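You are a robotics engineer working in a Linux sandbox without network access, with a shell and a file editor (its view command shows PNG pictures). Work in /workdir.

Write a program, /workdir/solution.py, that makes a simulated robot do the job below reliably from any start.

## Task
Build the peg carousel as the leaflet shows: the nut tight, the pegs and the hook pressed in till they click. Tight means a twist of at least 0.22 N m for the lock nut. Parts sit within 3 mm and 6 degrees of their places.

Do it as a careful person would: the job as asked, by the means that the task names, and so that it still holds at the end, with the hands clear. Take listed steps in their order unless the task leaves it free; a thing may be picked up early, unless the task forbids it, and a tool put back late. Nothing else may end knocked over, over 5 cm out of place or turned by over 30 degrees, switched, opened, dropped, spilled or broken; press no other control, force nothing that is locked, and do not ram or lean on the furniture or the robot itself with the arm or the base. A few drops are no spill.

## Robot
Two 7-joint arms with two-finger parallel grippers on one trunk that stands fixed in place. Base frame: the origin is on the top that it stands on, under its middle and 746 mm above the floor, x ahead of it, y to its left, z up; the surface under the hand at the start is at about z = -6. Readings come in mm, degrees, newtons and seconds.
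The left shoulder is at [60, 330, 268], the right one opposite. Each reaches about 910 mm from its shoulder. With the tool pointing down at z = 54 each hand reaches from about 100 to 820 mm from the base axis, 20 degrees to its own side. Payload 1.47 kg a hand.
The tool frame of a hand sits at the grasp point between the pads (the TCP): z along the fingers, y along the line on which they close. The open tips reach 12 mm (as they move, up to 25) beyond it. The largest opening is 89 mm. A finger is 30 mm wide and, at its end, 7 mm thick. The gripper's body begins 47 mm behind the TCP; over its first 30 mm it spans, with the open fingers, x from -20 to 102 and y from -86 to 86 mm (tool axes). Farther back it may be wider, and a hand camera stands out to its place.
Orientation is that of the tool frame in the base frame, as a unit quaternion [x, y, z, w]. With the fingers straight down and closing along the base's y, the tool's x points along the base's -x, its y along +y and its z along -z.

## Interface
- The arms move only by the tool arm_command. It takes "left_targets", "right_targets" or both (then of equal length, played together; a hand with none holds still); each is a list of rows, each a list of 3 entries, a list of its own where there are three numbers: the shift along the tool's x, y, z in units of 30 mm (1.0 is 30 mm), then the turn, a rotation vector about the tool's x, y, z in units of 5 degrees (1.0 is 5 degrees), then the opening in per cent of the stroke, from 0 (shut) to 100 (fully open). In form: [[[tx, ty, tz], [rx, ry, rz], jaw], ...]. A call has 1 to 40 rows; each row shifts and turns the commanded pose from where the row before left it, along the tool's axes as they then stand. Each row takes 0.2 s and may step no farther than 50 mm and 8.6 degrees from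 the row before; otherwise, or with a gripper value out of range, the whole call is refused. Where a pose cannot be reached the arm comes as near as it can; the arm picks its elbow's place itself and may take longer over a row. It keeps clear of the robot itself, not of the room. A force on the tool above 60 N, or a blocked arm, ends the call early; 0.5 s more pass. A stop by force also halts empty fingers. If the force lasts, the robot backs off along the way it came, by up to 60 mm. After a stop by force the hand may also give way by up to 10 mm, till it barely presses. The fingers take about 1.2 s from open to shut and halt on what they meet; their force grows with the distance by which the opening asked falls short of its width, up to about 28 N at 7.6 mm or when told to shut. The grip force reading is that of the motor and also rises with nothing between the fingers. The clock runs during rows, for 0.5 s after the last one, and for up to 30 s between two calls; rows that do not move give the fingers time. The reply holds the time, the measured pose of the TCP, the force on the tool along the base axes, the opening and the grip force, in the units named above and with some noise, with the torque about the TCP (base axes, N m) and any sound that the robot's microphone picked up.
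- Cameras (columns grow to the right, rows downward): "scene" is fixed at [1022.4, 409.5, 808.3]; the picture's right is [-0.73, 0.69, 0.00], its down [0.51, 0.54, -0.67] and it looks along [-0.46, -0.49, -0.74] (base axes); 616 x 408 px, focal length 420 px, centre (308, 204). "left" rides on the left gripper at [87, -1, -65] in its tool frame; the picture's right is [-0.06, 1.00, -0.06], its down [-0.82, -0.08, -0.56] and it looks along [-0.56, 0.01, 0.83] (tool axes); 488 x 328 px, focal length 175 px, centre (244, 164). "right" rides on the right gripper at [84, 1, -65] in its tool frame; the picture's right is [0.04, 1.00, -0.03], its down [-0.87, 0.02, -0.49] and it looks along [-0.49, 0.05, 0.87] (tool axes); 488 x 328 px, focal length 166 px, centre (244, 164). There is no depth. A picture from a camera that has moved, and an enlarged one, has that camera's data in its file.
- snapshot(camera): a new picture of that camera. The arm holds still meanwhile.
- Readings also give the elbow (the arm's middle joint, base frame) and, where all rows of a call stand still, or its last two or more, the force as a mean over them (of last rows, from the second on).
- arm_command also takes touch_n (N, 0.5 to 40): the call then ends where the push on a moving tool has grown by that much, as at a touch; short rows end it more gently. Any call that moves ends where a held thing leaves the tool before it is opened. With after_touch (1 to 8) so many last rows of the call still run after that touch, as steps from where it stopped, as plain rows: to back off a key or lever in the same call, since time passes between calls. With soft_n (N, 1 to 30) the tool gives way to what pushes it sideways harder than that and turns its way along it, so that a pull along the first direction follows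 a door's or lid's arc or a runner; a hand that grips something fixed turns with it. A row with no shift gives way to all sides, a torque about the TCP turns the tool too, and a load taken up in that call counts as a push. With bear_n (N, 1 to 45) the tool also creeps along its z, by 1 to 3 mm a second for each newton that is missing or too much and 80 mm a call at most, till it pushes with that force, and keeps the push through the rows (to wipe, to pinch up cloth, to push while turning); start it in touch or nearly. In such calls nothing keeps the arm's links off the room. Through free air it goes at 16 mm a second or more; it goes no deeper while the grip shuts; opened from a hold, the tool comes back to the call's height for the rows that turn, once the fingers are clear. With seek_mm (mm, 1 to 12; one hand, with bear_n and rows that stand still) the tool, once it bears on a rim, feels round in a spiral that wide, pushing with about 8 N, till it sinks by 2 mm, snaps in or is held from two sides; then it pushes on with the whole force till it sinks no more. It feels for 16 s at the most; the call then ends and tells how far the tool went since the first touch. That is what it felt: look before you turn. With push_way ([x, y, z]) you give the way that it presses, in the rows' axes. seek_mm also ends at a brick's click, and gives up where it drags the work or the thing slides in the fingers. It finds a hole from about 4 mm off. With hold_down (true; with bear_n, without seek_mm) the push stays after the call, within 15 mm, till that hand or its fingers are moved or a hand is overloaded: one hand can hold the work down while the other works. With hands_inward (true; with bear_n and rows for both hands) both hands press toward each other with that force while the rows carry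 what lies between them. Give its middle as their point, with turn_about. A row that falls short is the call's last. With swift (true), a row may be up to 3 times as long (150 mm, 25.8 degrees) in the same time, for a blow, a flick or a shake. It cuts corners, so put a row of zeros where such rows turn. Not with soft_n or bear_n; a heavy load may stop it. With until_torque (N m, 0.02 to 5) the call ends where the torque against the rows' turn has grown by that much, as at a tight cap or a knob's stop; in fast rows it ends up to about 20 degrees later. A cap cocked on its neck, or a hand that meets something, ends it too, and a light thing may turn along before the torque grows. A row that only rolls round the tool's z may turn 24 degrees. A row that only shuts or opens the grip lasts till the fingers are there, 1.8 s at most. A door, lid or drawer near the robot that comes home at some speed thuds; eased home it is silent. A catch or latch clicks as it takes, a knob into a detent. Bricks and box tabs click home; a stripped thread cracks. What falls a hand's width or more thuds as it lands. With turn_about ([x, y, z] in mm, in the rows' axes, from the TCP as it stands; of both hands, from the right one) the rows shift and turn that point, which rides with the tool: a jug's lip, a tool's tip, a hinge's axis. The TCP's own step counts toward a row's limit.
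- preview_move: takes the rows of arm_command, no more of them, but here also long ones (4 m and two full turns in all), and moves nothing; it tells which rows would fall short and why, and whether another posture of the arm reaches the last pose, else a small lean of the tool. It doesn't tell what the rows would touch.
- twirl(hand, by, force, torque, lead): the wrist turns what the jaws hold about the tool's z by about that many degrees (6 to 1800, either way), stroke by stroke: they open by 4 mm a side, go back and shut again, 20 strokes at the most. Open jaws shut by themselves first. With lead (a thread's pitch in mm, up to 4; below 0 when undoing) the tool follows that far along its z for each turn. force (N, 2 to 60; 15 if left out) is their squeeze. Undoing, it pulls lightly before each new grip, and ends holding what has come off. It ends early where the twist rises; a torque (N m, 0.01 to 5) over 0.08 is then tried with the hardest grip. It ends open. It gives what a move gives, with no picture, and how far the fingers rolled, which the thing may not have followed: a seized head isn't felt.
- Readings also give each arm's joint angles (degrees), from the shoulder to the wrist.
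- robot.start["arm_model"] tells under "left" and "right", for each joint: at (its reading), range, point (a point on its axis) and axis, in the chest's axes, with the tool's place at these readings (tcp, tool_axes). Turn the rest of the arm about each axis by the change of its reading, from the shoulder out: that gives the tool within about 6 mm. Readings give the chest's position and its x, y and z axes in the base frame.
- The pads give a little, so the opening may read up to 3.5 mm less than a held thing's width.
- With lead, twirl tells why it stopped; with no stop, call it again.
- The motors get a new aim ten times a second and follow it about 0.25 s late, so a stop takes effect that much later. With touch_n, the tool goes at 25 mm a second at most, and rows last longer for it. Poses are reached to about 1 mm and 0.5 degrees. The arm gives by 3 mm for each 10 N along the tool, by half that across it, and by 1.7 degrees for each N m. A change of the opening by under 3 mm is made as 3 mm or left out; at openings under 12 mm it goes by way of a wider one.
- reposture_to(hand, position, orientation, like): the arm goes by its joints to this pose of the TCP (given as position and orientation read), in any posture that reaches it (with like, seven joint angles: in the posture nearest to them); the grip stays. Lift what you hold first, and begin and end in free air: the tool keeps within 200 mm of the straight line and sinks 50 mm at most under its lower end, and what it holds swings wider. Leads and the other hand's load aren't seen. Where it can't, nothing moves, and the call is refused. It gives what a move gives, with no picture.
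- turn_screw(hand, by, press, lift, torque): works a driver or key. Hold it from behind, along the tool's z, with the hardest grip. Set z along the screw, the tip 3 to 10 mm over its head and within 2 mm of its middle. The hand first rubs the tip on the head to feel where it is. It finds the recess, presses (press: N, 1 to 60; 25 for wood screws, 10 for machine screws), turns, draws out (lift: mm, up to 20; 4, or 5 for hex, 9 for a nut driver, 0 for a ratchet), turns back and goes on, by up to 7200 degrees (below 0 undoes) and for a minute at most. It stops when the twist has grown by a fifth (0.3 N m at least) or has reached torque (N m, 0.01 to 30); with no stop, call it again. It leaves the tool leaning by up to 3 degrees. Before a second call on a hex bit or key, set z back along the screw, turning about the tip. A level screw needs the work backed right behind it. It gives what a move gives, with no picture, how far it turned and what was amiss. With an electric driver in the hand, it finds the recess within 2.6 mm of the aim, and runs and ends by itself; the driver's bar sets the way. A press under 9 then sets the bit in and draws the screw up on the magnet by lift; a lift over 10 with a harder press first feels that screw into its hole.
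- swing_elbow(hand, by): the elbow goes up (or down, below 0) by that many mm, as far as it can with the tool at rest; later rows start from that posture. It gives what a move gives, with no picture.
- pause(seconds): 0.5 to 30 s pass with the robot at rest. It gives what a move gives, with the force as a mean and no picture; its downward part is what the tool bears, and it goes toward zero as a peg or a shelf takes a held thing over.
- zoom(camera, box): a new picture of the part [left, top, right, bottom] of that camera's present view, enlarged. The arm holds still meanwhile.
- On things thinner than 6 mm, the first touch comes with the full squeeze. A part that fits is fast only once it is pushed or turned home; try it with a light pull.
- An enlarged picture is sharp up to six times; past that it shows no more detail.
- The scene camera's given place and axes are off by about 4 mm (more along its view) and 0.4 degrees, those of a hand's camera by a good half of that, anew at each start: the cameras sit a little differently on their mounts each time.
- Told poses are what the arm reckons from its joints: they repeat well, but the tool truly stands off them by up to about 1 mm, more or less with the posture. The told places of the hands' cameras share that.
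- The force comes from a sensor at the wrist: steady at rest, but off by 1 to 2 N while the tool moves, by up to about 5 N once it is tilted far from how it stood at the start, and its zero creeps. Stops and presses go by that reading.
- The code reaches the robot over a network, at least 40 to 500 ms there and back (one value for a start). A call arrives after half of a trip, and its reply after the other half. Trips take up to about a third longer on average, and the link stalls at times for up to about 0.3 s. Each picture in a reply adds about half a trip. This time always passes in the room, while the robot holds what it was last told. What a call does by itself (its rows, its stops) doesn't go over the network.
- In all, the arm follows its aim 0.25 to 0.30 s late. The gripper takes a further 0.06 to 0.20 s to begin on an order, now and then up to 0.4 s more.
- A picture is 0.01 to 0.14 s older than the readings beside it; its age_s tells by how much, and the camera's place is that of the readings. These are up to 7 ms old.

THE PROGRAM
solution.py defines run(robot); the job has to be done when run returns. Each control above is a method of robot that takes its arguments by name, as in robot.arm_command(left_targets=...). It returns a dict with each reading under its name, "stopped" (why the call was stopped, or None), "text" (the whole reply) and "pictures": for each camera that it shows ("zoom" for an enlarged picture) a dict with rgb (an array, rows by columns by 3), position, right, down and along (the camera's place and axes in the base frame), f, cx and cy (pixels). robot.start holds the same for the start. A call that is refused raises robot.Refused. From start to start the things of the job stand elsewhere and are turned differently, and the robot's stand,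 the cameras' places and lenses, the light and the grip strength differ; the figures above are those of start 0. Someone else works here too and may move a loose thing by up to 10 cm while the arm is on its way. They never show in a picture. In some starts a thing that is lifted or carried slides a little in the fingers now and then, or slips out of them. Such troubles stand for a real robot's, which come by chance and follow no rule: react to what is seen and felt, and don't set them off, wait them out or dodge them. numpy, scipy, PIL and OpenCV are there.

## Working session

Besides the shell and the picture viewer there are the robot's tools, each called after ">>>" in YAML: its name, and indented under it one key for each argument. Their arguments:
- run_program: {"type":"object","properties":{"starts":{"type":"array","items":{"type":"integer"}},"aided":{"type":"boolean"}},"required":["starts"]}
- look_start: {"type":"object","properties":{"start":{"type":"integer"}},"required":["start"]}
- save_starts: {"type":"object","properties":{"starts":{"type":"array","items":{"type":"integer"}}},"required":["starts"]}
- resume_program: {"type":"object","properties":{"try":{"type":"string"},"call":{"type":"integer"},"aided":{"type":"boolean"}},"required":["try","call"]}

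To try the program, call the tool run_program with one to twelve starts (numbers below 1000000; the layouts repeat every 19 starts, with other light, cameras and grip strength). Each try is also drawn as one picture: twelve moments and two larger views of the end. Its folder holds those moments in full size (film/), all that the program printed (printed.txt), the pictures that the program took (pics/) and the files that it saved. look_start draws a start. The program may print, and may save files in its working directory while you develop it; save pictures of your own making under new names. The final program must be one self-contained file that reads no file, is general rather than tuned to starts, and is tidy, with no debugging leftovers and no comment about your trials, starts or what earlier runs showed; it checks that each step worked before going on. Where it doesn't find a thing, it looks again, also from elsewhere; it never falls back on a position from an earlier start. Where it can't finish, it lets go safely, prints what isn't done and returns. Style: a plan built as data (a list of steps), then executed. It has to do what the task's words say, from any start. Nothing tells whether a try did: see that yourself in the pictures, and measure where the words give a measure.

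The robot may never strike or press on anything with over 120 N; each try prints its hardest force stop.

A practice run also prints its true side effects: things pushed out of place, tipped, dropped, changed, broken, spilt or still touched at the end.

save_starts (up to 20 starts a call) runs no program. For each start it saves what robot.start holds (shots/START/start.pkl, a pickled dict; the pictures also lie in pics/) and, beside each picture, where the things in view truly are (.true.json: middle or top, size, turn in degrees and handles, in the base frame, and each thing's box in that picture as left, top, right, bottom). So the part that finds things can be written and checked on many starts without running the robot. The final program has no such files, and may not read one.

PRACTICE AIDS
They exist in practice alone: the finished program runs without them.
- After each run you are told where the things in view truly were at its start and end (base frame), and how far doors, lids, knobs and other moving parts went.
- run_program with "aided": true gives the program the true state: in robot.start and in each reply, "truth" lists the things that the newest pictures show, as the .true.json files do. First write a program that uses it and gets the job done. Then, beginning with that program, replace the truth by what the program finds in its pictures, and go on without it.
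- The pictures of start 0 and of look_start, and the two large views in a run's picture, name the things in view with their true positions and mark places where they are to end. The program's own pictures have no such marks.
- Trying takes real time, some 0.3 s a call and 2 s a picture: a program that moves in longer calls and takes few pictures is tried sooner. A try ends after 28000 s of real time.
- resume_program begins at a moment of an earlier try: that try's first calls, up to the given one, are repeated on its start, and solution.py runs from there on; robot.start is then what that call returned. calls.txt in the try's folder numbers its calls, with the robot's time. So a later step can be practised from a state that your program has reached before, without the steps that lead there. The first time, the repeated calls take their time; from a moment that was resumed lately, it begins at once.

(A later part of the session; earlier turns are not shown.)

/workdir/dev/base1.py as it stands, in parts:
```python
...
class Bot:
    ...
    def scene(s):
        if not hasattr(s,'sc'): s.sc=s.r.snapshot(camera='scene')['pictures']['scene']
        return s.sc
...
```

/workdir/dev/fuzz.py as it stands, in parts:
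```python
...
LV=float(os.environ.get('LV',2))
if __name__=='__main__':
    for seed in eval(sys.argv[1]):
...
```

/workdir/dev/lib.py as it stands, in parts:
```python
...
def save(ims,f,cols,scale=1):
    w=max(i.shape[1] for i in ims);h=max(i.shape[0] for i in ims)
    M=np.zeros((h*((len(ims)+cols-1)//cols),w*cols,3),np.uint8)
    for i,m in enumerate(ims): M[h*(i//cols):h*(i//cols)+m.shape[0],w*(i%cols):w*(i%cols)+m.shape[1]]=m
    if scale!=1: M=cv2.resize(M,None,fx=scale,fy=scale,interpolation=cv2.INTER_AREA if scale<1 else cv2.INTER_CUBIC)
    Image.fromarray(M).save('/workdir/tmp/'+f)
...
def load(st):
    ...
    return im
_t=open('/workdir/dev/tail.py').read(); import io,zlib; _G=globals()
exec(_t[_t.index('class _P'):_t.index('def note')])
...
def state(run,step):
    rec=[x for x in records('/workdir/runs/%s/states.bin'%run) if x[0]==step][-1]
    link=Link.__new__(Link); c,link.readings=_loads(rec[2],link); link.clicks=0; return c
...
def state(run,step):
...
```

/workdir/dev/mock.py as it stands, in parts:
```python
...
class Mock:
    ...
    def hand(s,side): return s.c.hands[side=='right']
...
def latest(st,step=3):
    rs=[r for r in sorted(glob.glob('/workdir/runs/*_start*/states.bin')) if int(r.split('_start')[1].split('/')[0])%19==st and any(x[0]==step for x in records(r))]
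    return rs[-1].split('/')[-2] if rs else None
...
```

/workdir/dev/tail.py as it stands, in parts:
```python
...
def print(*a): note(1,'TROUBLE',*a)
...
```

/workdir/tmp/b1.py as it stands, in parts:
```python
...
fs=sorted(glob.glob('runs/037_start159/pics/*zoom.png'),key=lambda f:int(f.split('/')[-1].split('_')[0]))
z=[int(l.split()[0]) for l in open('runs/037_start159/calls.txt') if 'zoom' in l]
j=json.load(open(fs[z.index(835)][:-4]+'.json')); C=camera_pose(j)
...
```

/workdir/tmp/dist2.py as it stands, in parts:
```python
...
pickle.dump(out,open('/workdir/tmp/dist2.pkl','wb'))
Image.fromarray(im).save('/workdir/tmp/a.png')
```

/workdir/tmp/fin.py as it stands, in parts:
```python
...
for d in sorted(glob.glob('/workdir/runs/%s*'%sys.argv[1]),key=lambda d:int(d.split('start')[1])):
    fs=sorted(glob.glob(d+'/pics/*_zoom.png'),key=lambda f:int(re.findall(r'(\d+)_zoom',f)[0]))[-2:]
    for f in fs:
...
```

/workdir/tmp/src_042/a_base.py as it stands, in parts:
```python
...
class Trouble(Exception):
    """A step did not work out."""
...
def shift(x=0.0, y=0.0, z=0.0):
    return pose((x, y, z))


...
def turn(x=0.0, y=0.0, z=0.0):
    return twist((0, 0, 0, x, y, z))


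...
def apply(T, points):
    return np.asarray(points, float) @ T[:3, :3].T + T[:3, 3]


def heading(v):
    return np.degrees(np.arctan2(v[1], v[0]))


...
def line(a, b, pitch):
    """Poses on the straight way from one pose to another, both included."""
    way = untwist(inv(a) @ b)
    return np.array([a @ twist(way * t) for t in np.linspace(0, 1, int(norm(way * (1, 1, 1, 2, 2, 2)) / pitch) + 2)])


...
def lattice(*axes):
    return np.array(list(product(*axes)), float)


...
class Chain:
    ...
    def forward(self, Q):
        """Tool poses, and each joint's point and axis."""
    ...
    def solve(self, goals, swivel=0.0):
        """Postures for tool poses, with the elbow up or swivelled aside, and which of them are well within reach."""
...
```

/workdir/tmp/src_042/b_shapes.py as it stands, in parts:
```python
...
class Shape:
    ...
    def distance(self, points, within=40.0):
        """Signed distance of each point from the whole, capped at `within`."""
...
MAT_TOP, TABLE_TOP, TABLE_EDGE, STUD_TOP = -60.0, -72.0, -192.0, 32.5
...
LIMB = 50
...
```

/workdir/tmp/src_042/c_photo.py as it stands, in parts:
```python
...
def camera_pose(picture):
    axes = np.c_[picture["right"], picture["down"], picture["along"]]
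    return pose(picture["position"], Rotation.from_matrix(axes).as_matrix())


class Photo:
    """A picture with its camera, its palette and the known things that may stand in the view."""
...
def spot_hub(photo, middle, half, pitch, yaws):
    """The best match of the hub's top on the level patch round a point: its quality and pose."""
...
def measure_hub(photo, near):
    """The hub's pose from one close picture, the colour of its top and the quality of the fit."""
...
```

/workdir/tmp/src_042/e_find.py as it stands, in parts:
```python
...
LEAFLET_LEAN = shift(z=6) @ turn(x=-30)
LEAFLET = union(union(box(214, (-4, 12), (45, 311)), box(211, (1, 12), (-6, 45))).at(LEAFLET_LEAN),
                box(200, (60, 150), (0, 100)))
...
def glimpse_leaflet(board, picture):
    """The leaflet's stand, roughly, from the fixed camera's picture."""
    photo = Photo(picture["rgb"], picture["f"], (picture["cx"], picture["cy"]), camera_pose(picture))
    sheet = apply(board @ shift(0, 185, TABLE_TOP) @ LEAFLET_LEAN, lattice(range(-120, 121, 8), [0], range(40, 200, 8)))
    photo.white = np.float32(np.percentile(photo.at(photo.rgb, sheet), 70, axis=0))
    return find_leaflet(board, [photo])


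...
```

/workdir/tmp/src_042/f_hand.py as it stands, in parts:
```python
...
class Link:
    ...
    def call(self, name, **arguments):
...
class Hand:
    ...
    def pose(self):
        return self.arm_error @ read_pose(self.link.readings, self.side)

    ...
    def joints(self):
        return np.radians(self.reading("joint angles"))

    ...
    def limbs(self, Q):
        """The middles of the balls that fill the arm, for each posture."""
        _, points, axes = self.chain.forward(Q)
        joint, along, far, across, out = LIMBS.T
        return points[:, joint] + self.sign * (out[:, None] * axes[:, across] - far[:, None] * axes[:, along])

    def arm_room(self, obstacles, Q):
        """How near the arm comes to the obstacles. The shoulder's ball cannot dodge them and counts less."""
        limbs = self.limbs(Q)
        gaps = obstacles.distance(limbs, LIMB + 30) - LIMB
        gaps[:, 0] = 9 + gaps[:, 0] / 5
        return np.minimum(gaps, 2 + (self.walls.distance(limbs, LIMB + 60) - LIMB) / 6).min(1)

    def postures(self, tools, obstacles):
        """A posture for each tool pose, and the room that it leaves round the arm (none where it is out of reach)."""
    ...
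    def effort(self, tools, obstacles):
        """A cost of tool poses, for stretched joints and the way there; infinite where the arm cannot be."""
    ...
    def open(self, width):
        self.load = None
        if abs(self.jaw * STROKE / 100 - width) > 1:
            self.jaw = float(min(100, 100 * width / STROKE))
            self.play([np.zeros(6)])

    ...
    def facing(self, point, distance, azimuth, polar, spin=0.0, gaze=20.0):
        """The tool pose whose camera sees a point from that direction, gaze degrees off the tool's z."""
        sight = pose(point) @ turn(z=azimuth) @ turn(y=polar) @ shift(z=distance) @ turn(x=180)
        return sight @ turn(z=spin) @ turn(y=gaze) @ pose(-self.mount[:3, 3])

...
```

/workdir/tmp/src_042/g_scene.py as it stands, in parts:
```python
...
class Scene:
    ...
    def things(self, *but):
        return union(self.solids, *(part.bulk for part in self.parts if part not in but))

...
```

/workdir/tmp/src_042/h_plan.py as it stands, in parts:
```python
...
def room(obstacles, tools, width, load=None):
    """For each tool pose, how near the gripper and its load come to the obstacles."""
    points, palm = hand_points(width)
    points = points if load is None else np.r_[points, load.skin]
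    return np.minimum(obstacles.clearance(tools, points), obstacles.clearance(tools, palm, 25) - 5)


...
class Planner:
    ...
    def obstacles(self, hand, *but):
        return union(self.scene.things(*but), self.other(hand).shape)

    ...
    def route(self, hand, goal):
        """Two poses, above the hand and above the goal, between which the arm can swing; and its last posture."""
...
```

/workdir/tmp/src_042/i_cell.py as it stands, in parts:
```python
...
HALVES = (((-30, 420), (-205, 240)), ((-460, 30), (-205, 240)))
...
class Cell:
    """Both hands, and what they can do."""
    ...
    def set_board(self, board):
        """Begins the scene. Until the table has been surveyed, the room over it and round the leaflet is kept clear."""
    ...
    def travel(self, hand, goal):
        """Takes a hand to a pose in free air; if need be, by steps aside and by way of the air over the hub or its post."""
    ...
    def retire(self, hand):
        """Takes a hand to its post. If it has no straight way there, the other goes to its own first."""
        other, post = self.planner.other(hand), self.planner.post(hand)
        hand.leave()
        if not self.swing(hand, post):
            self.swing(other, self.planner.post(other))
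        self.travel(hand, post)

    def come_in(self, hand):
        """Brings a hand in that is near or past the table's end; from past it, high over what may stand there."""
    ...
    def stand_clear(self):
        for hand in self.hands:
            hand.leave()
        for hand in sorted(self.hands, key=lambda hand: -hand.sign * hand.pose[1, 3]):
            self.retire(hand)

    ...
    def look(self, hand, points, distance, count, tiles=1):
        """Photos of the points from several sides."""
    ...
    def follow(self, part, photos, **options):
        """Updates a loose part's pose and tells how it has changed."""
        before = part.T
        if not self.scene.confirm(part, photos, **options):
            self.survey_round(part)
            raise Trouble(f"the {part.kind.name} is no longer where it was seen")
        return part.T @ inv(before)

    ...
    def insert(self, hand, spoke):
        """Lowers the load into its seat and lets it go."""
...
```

```bash
cd /workdir && cat > tmp/zz.py <<'E'
"""zz.py RUN call... : montage of the zooms of these calls"""
import sys,glob,re,cv2,numpy as np
d='/workdir/runs/'+sys.argv[1]
calls=[l.split() for l in open(d+'/calls.txt') if 'zoom' in l]
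fs=sorted(glob.glob(d+'/pics/*_zoom.png'),key=lambda f:int(re.findall(r'(\d+)_zoom',f)[0])); assert len(fs)==len(calls),(len(fs),len(calls))
tiles=[]
for c,f in zip(calls,fs):
    if c[0] in sys.argv[2:]:
        im=cv2.resize(cv2.imread(f),(400,269)); cv2.putText(im,c[0]+' '+c[1]+'s',(5,20),0,0.7,(0,255,0),2); tiles.append(im)
while len(tiles)%4: tiles.append(tiles[0]*0)
cv2.imwrite('/workdir/tmp/a.png',np.vstack([np.hstack(tiles[k:k+4]) for k in range(0,len(tiles),4)]))
E
python tmp/zz.py 042_start182 235 305 307 310 318 319 330 331 333 334; python - <<'E'
import pickle,json,glob
s=pickle.load(open('/workdir/shots/184/start.pkl','rb'))
for k in s:
    if k.startswith(('left_p','right_p','left_j','right_j')): print(k,s[k])
for f in sorted(glob.glob('/workdir/runs/042_start184/pics/*zoom.json'))[:6]: j=json.load(open(f)); print(f[-13:],j['position'],j['along'])
E
```

```text
left_position [362.6, 287.4, 341.5]
left_joint angles [63.2, -45.4, -35.4, 127.1, -24.4, 92.3, -144.4]
right_position [458.6, -57.4, 341.5]
right_joint angles [27.0, 0.8, 7.3, 97.4, 0.0, 81.7, -145.6]
001_zoom.json [268.4, 294.4, 410.6] [0.5723, 0.017, -0.8199]
006_zoom.json [490.1, 194.9, 232.4] [-0.1857, -0.9385, -0.291]
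008_zoom.json [544.5, -324.4, 325.7] [-0.2119, 0.8821, -0.4208]
012_zoom.json [502.1, 192.9, 232.0] [-0.1858, -0.9386, -0.2908]
017_zoom.json [500.5, 196.9, 231.9] [-0.1782, -0.94, -0.2908]
019_zoom.json [500.5, 196.9, 231.9] [-0.1782, -0.94, -0.2908]
```

View /workdir/tmp/a.png

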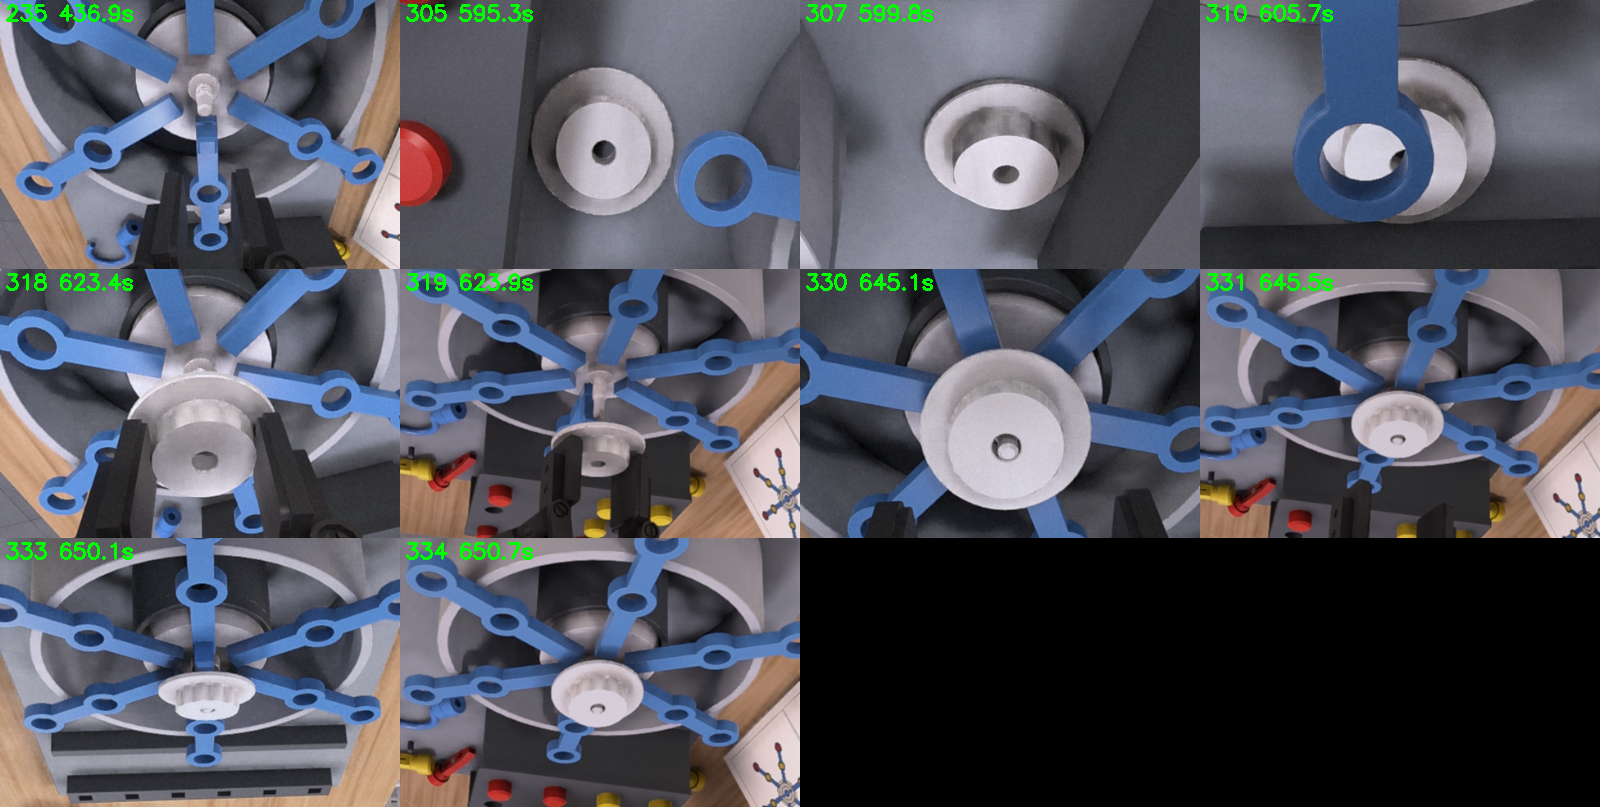

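```bash
cd /workdir && export OMP_NUM_THREADS=1 OPENBLAS_NUM_THREADS=1 && cat > tmp/n182.py <<'E'
import sys; sys.path.insert(0,'/workdir/dev')
import lib,json,re
from lib import *
def shot(run,call,white=None):
    d='/workdir/runs/'+run
    calls=[int(l.split()[0]) for l in open(d+'/calls.txt') if 'zoom' in l]
    f=sorted(glob.glob(d+'/pics/*_zoom.png'),key=lambda f:int(re.findall(r'(\d+)_zoom',f)[0]))[calls.index(call)]
    j=json.load(open(f[:-3]+'json')); return dict(j,rgb=np.array(Image.open(f).convert('RGB')))
def photo(run,call,white=np.full(3,230.)):
    j=shot(run,call); return Photo(j['rgb'],j['f'],(j['cx'],j['cy']),camera_pose(j),white)
if __name__=='__main__':
    R='042_start182'
    q,B=spot_hub(photo(R,1),np.array([550,0,66]),380,2,range(60,120,10)); print(q,B[:3,3],heading(B[:,0]))
    calls=[int(l.split()[0]) for l in open('/workdir/runs/'+R+'/calls.txt') if 'zoom' in l]
    Ts=[measure_hub(photo(R,c),B[:3,3]) for c in calls[1:11]]
    for T,w,q in Ts: print(T[:3,3],heading(T[:,0]),w,round(q,2))
    def ray(c,u,v,z):
        p=photo(R,c); d=p.T[:3,:3]@np.r_[(np.array([u,v])*488/400-p.centre)/p.f,1]; return p.T[:3,3]+d*(z-p.T[2,3])/d[2]
    B=pose(np.median([T[:3,3] for T,_,_ in Ts],0))@turn(z=76.3)
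    z=B[2,3]
    print('nut',apply(inv(B),ray(305,203,152,z-47)),apply(inv(B),ray(307,206,173,z-47)))
    print('eye',apply(inv(B),ray(305,323,178,z+8)),apply(inv(B),ray(310,163,168,z+8)))
E
python tmp/n182.py; sed -n 1,60p src/d_parts.py | cut -c1-140; grep -h "take lock nut" runs/0{27,29,31,36,41}_*/log.txt | cut -c12-100
```

```text
0.92904544 [ 512. -158.   66.] 80.0
[ 511.8  -156.87   71.09] 77.2573857571219 [198.  192.5 203. ] 0.94
[ 511.29 -157.86   71.68] 77.30894349764756 [202.  194.5 204.5] 1.0
[ 505.64 -160.03   72.54] 77.35781063970101 [185.  178.  188.5] 1.0
[ 505.43 -154.96   72.01] 77.3141009249036 [202.5 195.  207.5] 1.0
[ 511.47 -157.11   70.45] 77.25627709476485 [218. 219. 232.] 0.94
[ 506.21 -156.89   70.93] 77.23802612761234 [202. 186. 196.] 0.93
[ 506.13 -157.36   71.18] 77.18070949582723 [192.  176.  185.5] 1.0
[ 509.33 -159.5    71.43] 77.16781500937026 [197.5 183.  192.5] 1.0
[ 510.12 -155.61   71.34] 77.19326232647542 [196. 180. 190.] 1.0
[ 505.69 -157.01   70.76] 77.21443341312364 [210.  200.5 211. ] 0.93
nut [144.11  10.52 -47.  ] [149.38  15.92 -47.  ]
eye [114.7   -1.57   8.  ] [116.97   4.93   8.  ]


# ---------------------------------------------------------------- the parts

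EYES = (47.2, 93.0)
OPENINGS, RELEASE = (16, 8), 8   # how much wider than a part the fingers open
THREAD_START, NUT_HOME, HOOK_HOME, LEAD = 16.0, 8.0, 22.5, 1.25

# A pair of faces to pinch: the frame's y is the closing line. A round one has the part's z as its axis.
Pinch = namedtuple("Pinch", "frame width is_round cost")
Grips = namedtuple("Grips", "tools pinches costs groups seats passes")


@dataclass(eq=False)
class Kind:
    """What is known of a kind of part, in its own frame (z up when it is built in)."""

    name: str
    colour: str
    count: int
    shape: Shape
    bulk: Shape      # a simpler shape that holds it
    anchor: tuple    # a point well inside it
    stances: list    # the ways it may lie, apart from its heading
    homes: list      # its places in a rack
    pinches: list    # the first is the one to seat it by
    spins: range     # the turns about its z that give the same assembly
    entry: float     # how far above its seat it first meets the carousel
    bed: Shape       # what it sits on there
    lean: float      # how far the tool may lean while it seats it

    def __post_init__(self):
        self.skin = self.shape.skin(5)
        self.middle = (self.skin.min(0) + self.skin.max(0)) / 2
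        self.is_round = len(self.spins) > 6
        self.proof = 0.5 if self.colour == "yellow" else 0.6   # the share of its outline that must show
        self.top = self.shape[self.shape.bounds[1][:, 2] > 1]


@dataclass(eq=False)
class Part:
    kind: Kind
    T: np.ndarray
    pinch: Pinch = None
    racked: bool = False
    clicked: bool = False
    misses: int = 0

    @property
    def bulk(self):
        return self.kind.bulk.at(self.T)

    @property
    def skin(self):
        return apply(self.T, self.kind.skin)

    @property
    def middle(self):
        return apply(self.T, self.kind.middle)

 take lock nut [95.0 -108.4 -52.9] left cost 0.31 w 36 52 tilt 1.90 2 3
 take lock nut [48.0 -117.0 -53.8] left cost 0.77 w 36 52 tilt 2.00 2 3
 take lock nut [-38.4 -144.5 -56.2] right cost 0.78 w 36 52 tilt 19.86 2 1
 take lock nut [83.8 -139.9 -54.2] left cost 1.01 w 36 52 tilt 24.54 2 1
 take lock nut [117.8 52.8 -53.7] left cost 0.37 w 36 52 tilt 0.41 2 1
 take lock nut [-51.4 -119.1 -53.6] left cost 0.54 w 36 52 tilt 1.42 2 3
 take lock nut [108.0 -97.7 -53.0] left cost 0.31 w 36 52 tilt 1.06 2 1
 take lock nut [3.10 -129.0 -53.2] left cost 0.56 w 36 52 tilt 0.91 2 1
 take lock nut [70.0 -109.7 -52.8] left cost 0.30 w 36 52 tilt 1.60 2 3
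 take lock nut [11.8 -139.5 -55.0] left cost 2.11 w 36 52 tilt 7.04 2 1
 take lock nut [-37.3 -144.4 -56.5] right cost 0.85 w 36 52 tilt 20.01 2 3
 take lock nut [-51.1 -119.0 -53.3] left cost 0.56 w 36 52 tilt 2.30 2 3
 take lock nut [147.5 9.98 -53.4] left cost 0.33 w 36 52 tilt 1.50 2 3
 take lock nut [120.4 24.5 -52.9] left cost 0.77 w 36 52 tilt 0.85 2 3
 take lock nut [70.5 -109.6 -53.1] left cost 0.27 w 36 52 tilt 0.67 2 3
 take lock nut [117.8 53.3 -54.0] left cost 0.57 w 36 52 tilt 0.69 2 1
 take lock nut [114.7 -122.3 -53.4] left cost 0.30 w 36 52 tilt 1.71 2 1
 take lock nut [48.6 -116.8 -52.9] left cost 0.76 w 36 52 tilt 1.41 2 3
 take lock nut [-32.5 -131.8 -53.2] right cost 0.39 w 36 52 tilt 0.61 2 1
 take lock nut [119.3 -111.4 -53.6] left cost 0.34 w 36 52 tilt 2.11 2 1
 take lock nut [120.2 24.0 -53.2] left cost 0.91 w 36 52 tilt 0.38 2 3
 take lock nut [70.1 -109.5 -52.4] left cost 0.30 w 36 52 tilt 0.69 2 3
 take lock nut [12.5 -139.7 -54.4] left cost 2.11 w 36 52 tilt 7.66 2 1
 take lock nut [117.8 52.8 -53.4] left cost 0.56 w 36 52 tilt 0.69 2 1
 take lock nut [114.9 -122.1 -53.4] left cost 0.27 w 36 52 tilt 1.29 2 1
 take lock nut [95.2 -108.8 -53.0] left cost 0.31 w 36 44 tilt 2.02 2 3
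 take lock nut [47.9 -117.0 -53.2] left cost 0.77 w 36 52 tilt 1.67 2 3
 take lock nut [-32.4 -132.0 -52.6] right cost 0.34 w 36 52 tilt 1.03 2 1
 take lock nut [118.7 -111.4 -53.3] left cost 0.33 w 36 52 tilt 1.40 2 1
 take lock nut [107.8 -109.7 -53.3] left cost 0.34 w 36 52 tilt 2.33 2 1
 take lock nut [94.8 -108.5 -53.0] left cost 0.29 w 36 52 tilt 1.27 2 3
 take lock nut [48.5 -116.5 -53.6] left cost 0.76 w 36 52 tilt 1.69 2 3
 take lock nut [-33.0 -131.7 -53.1] right cost 0.38 w 36 52 tilt 0.91 2 1
 take lock nut [108.2 -109.6 -52.8] left cost 0.30 w 36 52 tilt 1.45 2 1
 take lock nut [-37.2 -143.5 -56.5] right cost 0.89 w 36 44 tilt 19.92 2 1
 take lock nut [147.1 10.3 -53.3] left cost 0.34 w 36 52 tilt 1.82 2 3
 take lock nut [110.1 99.8 -53.2] left cost 0.30 w 36 44 tilt 1.27 2 1
 take lock nut [83.7 -139.8 -55.2] left cost 0.92 w 36 52 tilt 23.93 2 1
 take lock nut [120.2 24.5 -53.5] left cost 0.36 w 36 52 tilt 2.00 2 1
 take lock nut [-130.5 100.2 -52.7] right cost 0.22 w 36 52 tilt 1.80 2 1
 take lock nut [12.4 -139.4 -54.3] left cost 2.20 w 36 52 tilt 6.74 2 1
 take lock nut [118.5 52.6 -54.1] left cost 0.34 w 36 52 tilt 1.91 2 1
 take lock nut [145.3 83.6 -53.5] left cost 0.37 w 36 52 tilt 0.48 2 1
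 take lock nut [115.0 -122.5 -53.3] left cost 0.30 w 36 52 tilt 1.73 2 1
 take lock nut [-51.1 -119.3 -54.1] right cost 3.24 w 36 52 tilt 12.89 2 3
 take lock nut [108.1 -109.6 -52.7] left cost 0.29 w 36 52 tilt 1.22 2 1
 take lock nut [120.3 24.7 -53.1] left cost 0.91 w 36 52 tilt 0.58 2 3
```

```bash
cd /workdir && export OMP_NUM_THREADS=1 OPENBLAS_NUM_THREADS=1 && cat > tmp/n184.py <<'E'
import sys; sys.path.insert(0,'/workdir/dev'); sys.path.insert(0,'/workdir/tmp')
from n182 import *
R='042_start184'
for c in (1,4,5,8,11):
    q,B=spot_hub(photo(R,c),np.array([550,0,66]),380,2,range(60,120,10)); print(c,q,B[:3,3],heading(B[:,0]))
s=pickle.load(open('/workdir/shots/184/start.pkl','rb'))
save([photo(R,c).rgb for c in (1,4,5)],'a.png',3)
E
python tmp/n184.py; grep -n "^def spot_hub" -B16 -A48 src/*.py | cut -d- -f3- | cut -c1-150
```

```text
1 0.9184839 [458.  82.  66.] 100.0
4 0.76945925 [468.  84.  66.] 100.0
5 0.8766753 [470.  80.  66.] 100.0
8 0.7842807 [470.  84.  66.] 100.0
11 0.81438535 [470.  84.  66.] 100.0
    keep = sample(filled, [photo.project(points) + 2.5 * normals])[0] < 60
    glare = sample(photo.rgb, [photo.project(points) + side * normals for side in (-3, 3)])[..., 1].min(0) > 228
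    keep &= ~glare | (np.arange(len(points)) % 4 == 0)   # where both sides are burnt out, the outline counts less
    keep[keep] = photo.sees(points[keep])
    return points[keep], normals[keep]


def socket_outline(T, photo):
    """The rims of the hub's six sockets, with normals that point into them."""
    sides = [T @ turn(z=60 * k) @ shift(SOCKET_RADIUS) @ turn(z=90 * j) for k in range(6) for j in range(4)]
    rim = np.c_[np.ones(6), np.linspace(-0.7, 0.7, 6), np.zeros(6)] * SOCKET_HALF
    points, ahead = (np.concatenate([apply(S, rim + (0, dy, 0)) for S in sides]) for dy in (0, 0.1))
    along, seen = photo.project(ahead) - photo.project(points), photo.sees(points)
    return points[seen], (np.c_[along[:, 1], -along[:, 0]] / norm(along, axis=1)[:, None])[seen]


src/c_photo.py:172:def spot_hub(photo, middle, half, pitch, yaws):
    """The best match of the hub's top on the level patch round a point: its quality and pose."""
    steps = np.arange(-half, half, pitch)
    grid = np.stack(np.broadcast_arrays(steps[:, None], steps, 0), -1) + middle
    flat = sample(np.float32(photo.rgb.min(2)), photo.project(grid))
    n = int(52 / pitch)
    x, y = np.mgrid[-n:n + 1, -n:n + 1] * pitch
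    found = []
    for yaw in yaws:
        radius, angle = np.hypot(x, y), np.radians(wrap(heading((x, y)) - yaw, 60))
        socket = np.maximum(np.abs(radius * np.cos(angle) - SOCKET_RADIUS), np.abs(radius * np.sin(angle)))
        model = cv2.GaussianBlur(np.float32((radius < 36) & (socket > SOCKET_HALF)), (0, 0), 1)
        match = cv2.matchTemplate(flat, model, cv2.TM_CCOEFF_NORMED)
        match[cv2.matchTemplate(flat, model, cv2.TM_CCOEFF) < 20 * model.var() * model.size] = 0
        i, j = np.unravel_index(match.argmax(), match.shape)
        found.append((match[i, j], pose(grid[i + n, j + n]) @ turn(z=yaw)))
    return max(found, key=lambda item: item[0])


def measure_hub(photo, near):
    """The hub's pose from one close picture, the colour of its top and the quality of the fit."""
    T = spot_hub(photo, near, 85, 0.8, np.arange(60, 120, 4))[1]
    lands = [apply(T @ turn(z=30 + 60 * k), [(r, 0, 0) for r in (20, 24, 28, 31)]) for k in range(6)]
    white = np.median(sample(photo.rgb, photo.project(lands)), (0, 1))
    bright = np.float32(np.clip((photo.rgb.mean(2) / white.mean() - 0.45) / 0.5, 0, 1))
    T, met = fit_edges(socket_outline, [np.dstack([bright, bright])], T, [photo], (30, 30, 30, 1, 1, 10), (3, 3, 2, 1, 0.7, 0.5))
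    return T, white, met.mean()
```

```bash
cd /workdir && export OMP_NUM_THREADS=1 OPENBLAS_NUM_THREADS=1 && cat > tmp/n184.py <<'E'
import sys; sys.path.insert(0,'/workdir/dev'); sys.path.insert(0,'/workdir/tmp')
import mock,lib
from mock import *
def begin(st,B):
    class R: start=pickle.load(open('/workdir/shots/%d/start.pkl'%st,'rb'))
    c=Cell(R); m=Mock(c); m.start=R.start; c.link.readings=dict(R.start); c.set_board(B); return c
if __name__=='__main__':
  for xy in ((458,82),(470,84)):
    B=shift(*xy,66)@turn(z=100); c=begin(184,B); P=c.planner; h=c.hands[0]
    L=glimpse_leaflet(B,c.link.robot.start['pictures']['scene']); T=inv(B)@L.poses[0]@inv(LEAFLET.poses[0]); print('leaflet',T[:3,3],heading(T[:,0]))
    print('shoulder',apply(inv(B),h.shoulder))
    post=P.post(h); Q,g=h.postures(post,c.scene.things()); print('post',apply(inv(B),post[:3,3]),np.degrees(Q),g,room(c.scene.things(),post,89))
    l=h.limbs(Q)[0]; print(c.scene.things().distance(l,200)-LIMB, h.walls.distance(l,200)-LIMB)
    print('now',h.arm_room(P.obstacles(h),h.joints[None]), P.route(h,post) is not None)
    try: c.stand_clear(); print('ok')
    except Trouble as t: print(t)
  c=state(latest(13),3); T=inv(c.scene.board)@c.scene.furniture[0].poses[0]@inv(LEAFLET.poses[0]); print('true leaflet',T[:3,3],heading(T[:,0]),c.scene.board[:3,3],heading(c.scene.board[:,0]))
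E
python tmp/n184.py; grep -n "^LEAFLET" -A2 src/*.py; sed -n '/^def search/,$p' src/e_find.py
```

```text
leaflet [-13.43 194.62 -72.  ] -7.15640458612896
shoulder [313.46 348.97 201.9 ]
post [ 279.64 -105.43  263.2 ] [[-67.36  13.96  51.48  93.69  22.53  95.7   61.66]] [8.9] [20.]
[ -0.52  25.46  63.77  75.09 113.38 150.   150.   150.   150.   150.   150.   150.   150.   150.   150.   150.   150.  ] [150.   150.   150.   150.   150.   150.   150.   150.    87.16  65.34 135.56 130.77 126.36  92.47  87.32 124.26 104.48]
now [1.46] False
the left arm has no free way
leaflet [-13.27 206.62 -72.  ] -7.140361348934614
shoulder [313.57 361.13 201.9 ]
post [ 279.64 -105.43  263.2 ] [[-65.55  17.27  51.63  90.74  20.51  95.44  63.69]] [8.39] [20.]
[ -3.06  25.02  64.43  76.44 115.18 150.   150.   150.   150.   150.   150.   150.   150.   150.   150.   150.   150.  ] [150.   150.   150.   150.   150.   150.   150.   150.    77.5   55.25 124.98 122.25 119.72  88.04  85.1  122.04 104.48]
now [1.44] False
the left arm has no free way
true leaflet [-33.89 178.46 -94.08] -8.59157926496804 [467.48  78.36  65.82] 100.716044183084
src/e_find.py:5:LEAFLET_LEAN = shift(z=6) @ turn(x=-30)
src/e_find.py:6:LEAFLET = union(union(box(214, (-4, 12), (45, 311)), box(211, (1, 12), (-6, 45))).at(LEAFLET_LEAN),
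src/e_find.py-7-                box(200, (60, 150), (0, 100)))
src/e_find.py-8-
def search(kind, scene, area, photos):
    """Finds parts of a kind in an area of the board, until none is missing or nothing more fits.

    The photos vote by colour for the voxels that they see; the part's templates that match the votes best are fitted.
    """
    board, known, solids, pitch, pad = scene.board, scene.parts, scene.solids, 3.0, 32
    low, high = np.array([*area, (TABLE_TOP + 2, 50)]).T
    counts = ((high - low) / pitch).astype(int)
    voxels = np.float32(apply(board, np.indices(counts).reshape(3, -1).T * pitch + low))
    pixels = [np.float32(photo.project(voxels)).reshape(counts[0], -1, 2) for photo in photos]
    coarse = voxels.reshape(*counts, 3)[::3, ::3, ::3] + 3
    says = np.float32([0.2 + photo.sees(coarse.reshape(-1, 3)).reshape(coarse.shape[:3]) for photo in photos])
    says = [say[np.ix_(*(np.arange(count) // 3 for count in counts))] for say in says / np.maximum(says.sum(0), 3)]
    images = [cv2.GaussianBlur(photo.score(kind.colour), (0, 0), 1.5) for photo in photos]
    explained = [part.bulk for part in known if part.kind.colour == kind.colour] + scene.furniture
    if kind is NUT:
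        explained.append(disc(37, (-10, 0)).at(board))
    found, failures, untried = [], 0, np.ones(len(voxels), bool)
    turns, offsets = templates(kind, pitch)
    weights, most = np.float32(np.r_[np.full(40, 1 / 40), np.full(20, -1 / 20)]), 50000 if kind is NUT else 1500
    while failures < (8 if kind is NUT else 4) and sum(part.kind is kind for part in known + found) < kind.count:
        for (photo, image), shape in product(zip(photos, images), explained):
            photo.paint(image, shape, 0, 3)
        votes = sum(say * sample(image, where).reshape(counts) for say, image, where in zip(says, images, pixels))
        relief = (votes - cv2.blur(votes, (31, 31))).ravel()
        seeds = np.flatnonzero((relief > 0.1) & untried)[::2]
        seeds = seeds[np.argsort(-relief[seeds])[:3 * most]]
        seeds = seeds[solids.distance(voxels[seeds]) > 1][:most] if len(seeds) else seeds
        if len(seeds) == 0:
            break
        padded = np.pad(votes, pad, "edge")
        strides = np.array(padded.strides) // padded.itemsize
        flat = (np.array(np.unravel_index(seeds, counts)).T + pad) @ strides
        scores = np.array([padded.ravel()[flat[:, None] + offset @ strides] @ weights for offset in offsets])
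        if kind is NUT:
            scores *= np.where(solids.distance(voxels[seeds] - (0, 0, 14)) < 0, 1, 0.7)
        spot = voxels[seeds[scores.max(0).argmax()]]
        scores *= norm(voxels[seeds] - spot, axis=1) < 50
        best = scores.max(1)
        of_each_stance = [row[best[row].argmax()] for row in np.arange(len(best)).reshape(len(kind.stances), -1)]
        fits = []
        for k in {*np.argsort(-best)[:4], *of_each_stance}:
            if best[k] > max(0.7 * best.max(), 0.1):
                T = pose(voxels[seeds[scores[k].argmax()]], board[:3, :3]) @ turns[k] @ inv(pose(kind.anchor))
                fits.append(locate(Part(kind, T), photos))
                if kind in (YELLOW, RED):
                    fits.append(locate(Part(kind, T @ shift(z=-42) @ turn(y=180)), photos))
        fits = [(T, met) for T, met in fits if solids.distance(apply(T, kind.skin)).min() > -4
                and apply(inv(board) @ T, kind.middle)[1] > TABLE_EDGE - 8]
        T, met = max(fits, key=lambda fit: (fit[1] - 0.6).sum(), default=(None, np.zeros(1)))
        note(2, 'try', kind.name, best.max(), apply(inv(board), spot), len(fits), met.mean(), len(met))
        if met.mean() > kind.proof and len(met) > 60:
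            found.append(Part(kind, locate(Part(kind, T), photos, reaches=(4, 3, 2, 1.5, 1))[0]))
            explained = [found[-1].bulk]
        else:
            failures += 1
            untried &= norm(voxels - spot, axis=1) > 25
    return found
```

```bash
cd /workdir && export OMP_NUM_THREADS=1 OPENBLAS_NUM_THREADS=1 && cat > tmp/why.py <<'E'
from n184 import *
def why(self,hand,goal,n=14):
        obstacles, here = self.obstacles(hand), hand.pose
        least = min(0, hand.arm_room(obstacles, hand.joints[None])[0] - 3); print('least',least,np.degrees(hand.joints).round())
        levels = self.scene.board[2, 3] + np.array([-99, 300])
        for margin, back, level, pull in islice(product((8,), (0, 90), levels, (0, 0.15, 0.3)),n):
            if level<0 and pull: continue
            ends = [pose((hand.shoulder - T[:3, 3]) * (pull, pull, 0) * (level > T[2, 3]))
                    @ shift(z=max(level - T[2, 3], 0)) @ T for T in np.array([here, goal]) @ shift(z=-back)]
            Q, free = hand.postures(ends, obstacles)
            Q[:1] = hand.chain.follow(hand.joints, ends[:1])
            if np.allclose(ends[0], here):
                Q[0], free[0] = hand.joints, 1
            if free.min() <= least:
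                print(back,level,pull,'free',free); continue
            swing = np.linspace(*Q, int(np.abs((Q[1] - Q[0]) * (20, 20, 10, 15, 8, 8, 4)).max()) + 3)
            path = np.r_[line(here, ends[0], 20), hand.chain.forward(swing)[0][1:-1], line(ends[1], goal, 20)]
            gaps = room(obstacles, path, hand.width, hand.load)
            gone = np.r_[0, np.cumsum(norm(np.diff(path[:, :3] * (60, 60, 60, 1), axis=0), axis=(1, 2)))]
            wanted = np.minimum(gaps[0] + 0.05 * gone, gaps[-1] + 0.05 * (gone[-1] - gone)).clip(max=margin) - 2
            ar=hand.arm_room(obstacles, swing); k=ar.argmin(); l=hand.limbs(swing[k:k+1])[0]; a=obstacles.distance(l,200)-LIMB; w=hand.walls.distance(l,200)-LIMB
            print(back,round(level),pull,np.degrees(Q[1]).round(),'hand',(gaps-wanted).min().round(1),'arm',ar.min().round(1),k,len(ar),'obst',a.argmin(),a.min().round(),'wall',w.argmin(),w.min().round())
if __name__=='__main__':
    B=shift(468,80,66)@turn(z=100); c=begin(184,B); P=c.planner; h=c.hands[0]
    c.retire(c.hands[1])
    why(P,h,P.post(h))
    try: c.stand_clear(); print('ok')
    except Trouble as t: print(t); why(P,h,P.post(h))
    for sw in (0,.5,-.5,.9):
        Q,r=h.chain.solve(P.post(h),sw); l=h.limbs(Q)[0]; print(sw,np.degrees(Q).round(),h.arm_room(c.scene.things(),Q),(c.scene.things().distance(l,200)-LIMB).min().round(),(h.walls.distance(l,200)-LIMB).min().round())
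E
cd tmp && python why.py
```

```text
least -2.1540374900055594 [  63.  -45.  -35.  127.  -24.   92. -144.]
0 -33 0 [-66.  16.  52.  92.  21.  95.  63.] hand 14.0 arm -7.3 33 47 obst 0 -42.0 wall 0 150.0
0 366.0 0 free [-inf 9.02]
0 366.0 0.15 free [-inf  12.]
0 366.0 0.3 free [-inf  12.]
90 -33.0 0 free [-inf 4.44]
90 366.0 0 free [-inf 4.44]
90 366.0 0.15 free [-inf 4.44]
90 366.0 0.3 free [-inf 4.44]
the left arm has no free way
least 0 [ 16.  -1.   0. 123.  44.  63.  72.]
0 -33 0 [-66.  16.  52.  92.  21.  95.  63.] hand 14.0 arm -7.8 15 31 obst 0 -44.0 wall 8 147.0
0 366 0 [-65.  17.  52.  85.  21. 100.  66.] hand 14.0 arm -7.6 16 31 obst 0 -43.0 wall 8 146.0
0 366 0.15 [-76.  -3.  50. 100.  32. 105.  53.] hand 14.0 arm -8.1 18 34 obst 0 -38.0 wall 0 150.0
0 366 0.3 [-83. -21.  45. 111.  38. 115.  40.] hand 14.0 arm -12.2 20 36 obst 0 -30.0 wall 0 150.0
90 -33 0 [-48.  23.  30.  66.  23. 112.  65.] hand 14.0 arm -8.4 13 23 obst 0 -44.0 wall 9 133.0
90 366 0 [-48.  23.  30.  66.  23. 112.  65.] hand 14.0 arm -8.4 13 23 obst 0 -44.0 wall 9 133.0
90 366 0.15 [-48.  23.  30.  66.  23. 112.  65.] hand 14.0 arm -7.8 14 23 obst 0 -43.0 wall 9 130.0
90 366 0.3 [-48.  23.  30.  66.  23. 112.  65.] hand 14.0 arm -7.4 14 23 obst 0 -43.0 wall 9 136.0
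0 [[-23.  11.   1.  91.  31. 100.  56.]] [-8.28] -44.0 94.0
0.5 [[-47.  13.  29.  91.  27.  98.  59.]] [4.21] -24.0 82.0
-0.5 [[  1.  13. -27.  90.  36. 103.  52.]] [3.89] -16.0 98.0
0.9 [[-66.  16.  52.  92.  21.  95.  63.]] [9.25] 1.0 56.0
```

```bash
cd /workdir && export OMP_NUM_THREADS=1 OPENBLAS_NUM_THREADS=1 && cat > dev/opening.py <<'E'
"""mock of the opening moves on saved shots; opening.py 'list' [jitters] [deep]"""
import mock,lib
from mock import *
ALL=sorted(int(d.split('/')[-2]) for d in glob.glob('/workdir/shots/*/start.pkl'))
def begin(st,rng=None):
    class R: start=pickle.load(open('/workdir/shots/%d/start.pkl'%st,'rb'))
    c=Cell(R); m=Mock(c); m.start=R.start; c.link.readings=dict(R.start)
    B=BOARD[st%19]; B=pose(B[:3,3]*(1,1,0)+(0,0,66)+np.r_[rng.normal(0,5,2),0])@turn(z=round(heading(B[:,0])/10)*10)
    c.set_board(B); return c
f='/workdir/tmp/boards.pkl'
if not os.path.exists(f): pickle.dump({k:state(latest(k),3).scene.board for k in range(19)},open(f,'wb'))
BOARD=pickle.load(open(f,'rb'))
if __name__=='__main__':
  bad=[];n=0
  for st in eval(sys.argv[1]):
    for j in range(int(sys.argv[2])):
        rng=np.random.default_rng(st*100+j); c=begin(st,rng); n+=1; phase=0
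        try:
            c.come_in(c.hands[0]); c.stand_clear(); J=[int(np.degrees(h.joints[0])) for h in c.hands]
            if len(sys.argv)>3:
                phase=1; near=c.scene.hub[:3,3]
                for hand in c.hands:
                    outward=heading(near-hand.shoulder); k=0
                    for view in [hand.facing(near,d,outward+hand.sign*a,p) for d,a,p in ((230,120,55),(180,110,20),(230,0,-15),(180,-110,20))]+[c.planner.post(hand)]:
                        if np.isfinite(hand.effort(view,c.scene.things())[0]): c.travel(hand,view); k+=1
                    if k<3: raise Trouble('few views')
                phase=2; c.set_board(shift(z=rng.uniform(-8,8)+66-BOARD[st%19][2,3])@BOARD[st%19]); sc=c.scene
                for area in HALVES:
                    low,high=np.transpose(area); hand,size=c.hands[int(sum(area[0])<0)],norm(high-low)
                    floor=apply(sc.board,lattice(*np.linspace(low+25,high-25,15).T,[MAT_TOP+8]))
                    c.look(hand,floor[sc.jig.distance(floor)>2],130+0.4*size,4)
        except Trouble as t: bad.append(st); print(st,st%19,j,phase,t,flush=True)
  print(len(bad),'of',n)
E
time timeout 570 python dev/opening.py ALL 1
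```

```text
184 13 0 0 the left arm has no free way
1 of 101
real	0m30.564s
user	0m28.326s
sys	0m0.831s
```

```bash
cd /workdir && export OMP_NUM_THREADS=1 OPENBLAS_NUM_THREADS=1 && cat > tmp/gl.py <<'E'
import sys; sys.path.insert(0,'/workdir/dev')
from opening import *
rows={}
for st in ALL:
    s=pickle.load(open('/workdir/shots/%d/start.pkl'%st,'rb')); B=BOARD[st%19]; B=shift(z=66-B[2,3])@B
    L=glimpse_leaflet(B,s['pictures']['scene']); T=L.poses[0]@inv(LEAFLET.poses[0])
    cs=[apply(T@LEAFLET_LEAN,(x,0,297)) for x in (210,-210)]
    rows.setdefault(st%19,[]).append((st,int(norm(cs[0][:2]-(60,330))),int(norm(cs[1][:2]-(60,-330)))))
for k in sorted(rows): print(k,rows[k])
E
python tmp/gl.py; time timeout 500 python dev/opening.py '[s for s in ALL if s%19==13]' 6
```

```text
0 [(0, 186, 193), (19, 205, 221), (38, 180, 199), (2014, 177, 201), (2033, 193, 204)]
1 [(1, 257, 172), (20, 262, 182), (2015, 249, 177), (2034, 250, 159)]
2 [(2, 270, 441), (21, 260, 437), (1009, 266, 439), (1028, 275, 442), (1047, 262, 441), (2016, 255, 446), (2035, 270, 436)]
3 [(3, 249, 150), (22, 219, 151), (2017, 220, 168), (2036, 215, 154)]
4 [(4, 278, 156), (23, 292, 155), (2018, 284, 153), (2037, 291, 161)]
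5 [(5, 156, 179), (24, 165, 185), (2000, 160, 190), (2019, 145, 185), (2038, 166, 178)]
6 [(6, 255, 167), (25, 230, 154), (2001, 225, 169), (2020, 239, 163), (2039, 245, 160)]
7 [(7, 118, 319), (26, 125, 319), (1014, 120, 315), (1033, 126, 318), (2002, 115, 315), (2021, 119, 320)]
8 [(8, 130, 230), (27, 136, 280), (1015, 139, 243), (1034, 129, 240), (1053, 134, 245), (1072, 122, 243), (1091, 138, 273), (1110, 130, 238), (2003, 123, 225), (2022, 150, 239)]
9 [(9, 114, 199), (28, 141, 207), (2004, 97, 217), (2023, 116, 196)]
10 [(10, 138, 250), (29, 146, 256), (1017, 150, 250), (2005, 143, 248), (2024, 140, 245)]
11 [(11, 270, 93), (30, 269, 115), (182, 261, 90), (2006, 267, 102), (2025, 266, 95)]
12 [(12, 137, 202), (31, 127, 208), (2007, 131, 199), (2026, 145, 199)]
13 [(13, 132, 148), (32, 124, 154), (184, 104, 164), (1020, 137, 152), (1039, 150, 122), (2008, 139, 150), (2027, 95, 195)]
14 [(14, 150, 221), (33, 160, 216), (1021, 162, 219), (1040, 148, 215), (1059, 228, 277), (2009, 145, 221), (2028, 154, 214)]
15 [(15, 140, 183), (34, 146, 179), (1022, 142, 191), (1041, 145, 182), (1060, 137, 194), (2010, 149, 175), (2029, 153, 155)]
16 [(16, 152, 163), (35, 151, 184), (2011, 167, 164), (2030, 148, 161)]
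17 [(17, 223, 115), (36, 220, 117), (2012, 223, 110), (2031, 227, 117)]
18 [(18, 187, 155), (37, 183, 170), (2013, 184, 174), (2032, 185, 151)]
184 13 0 0 the left arm has no free way
184 13 1 0 the left arm has no free way
184 13 2 0 the left arm has no free way
184 13 3 0 the left arm has no free way
184 13 4 0 the left arm has no free way
184 13 5 0 the left arm has no free way
6 of 42
real	1m8.379s
user	1m7.971s
sys	0m0.463s
```

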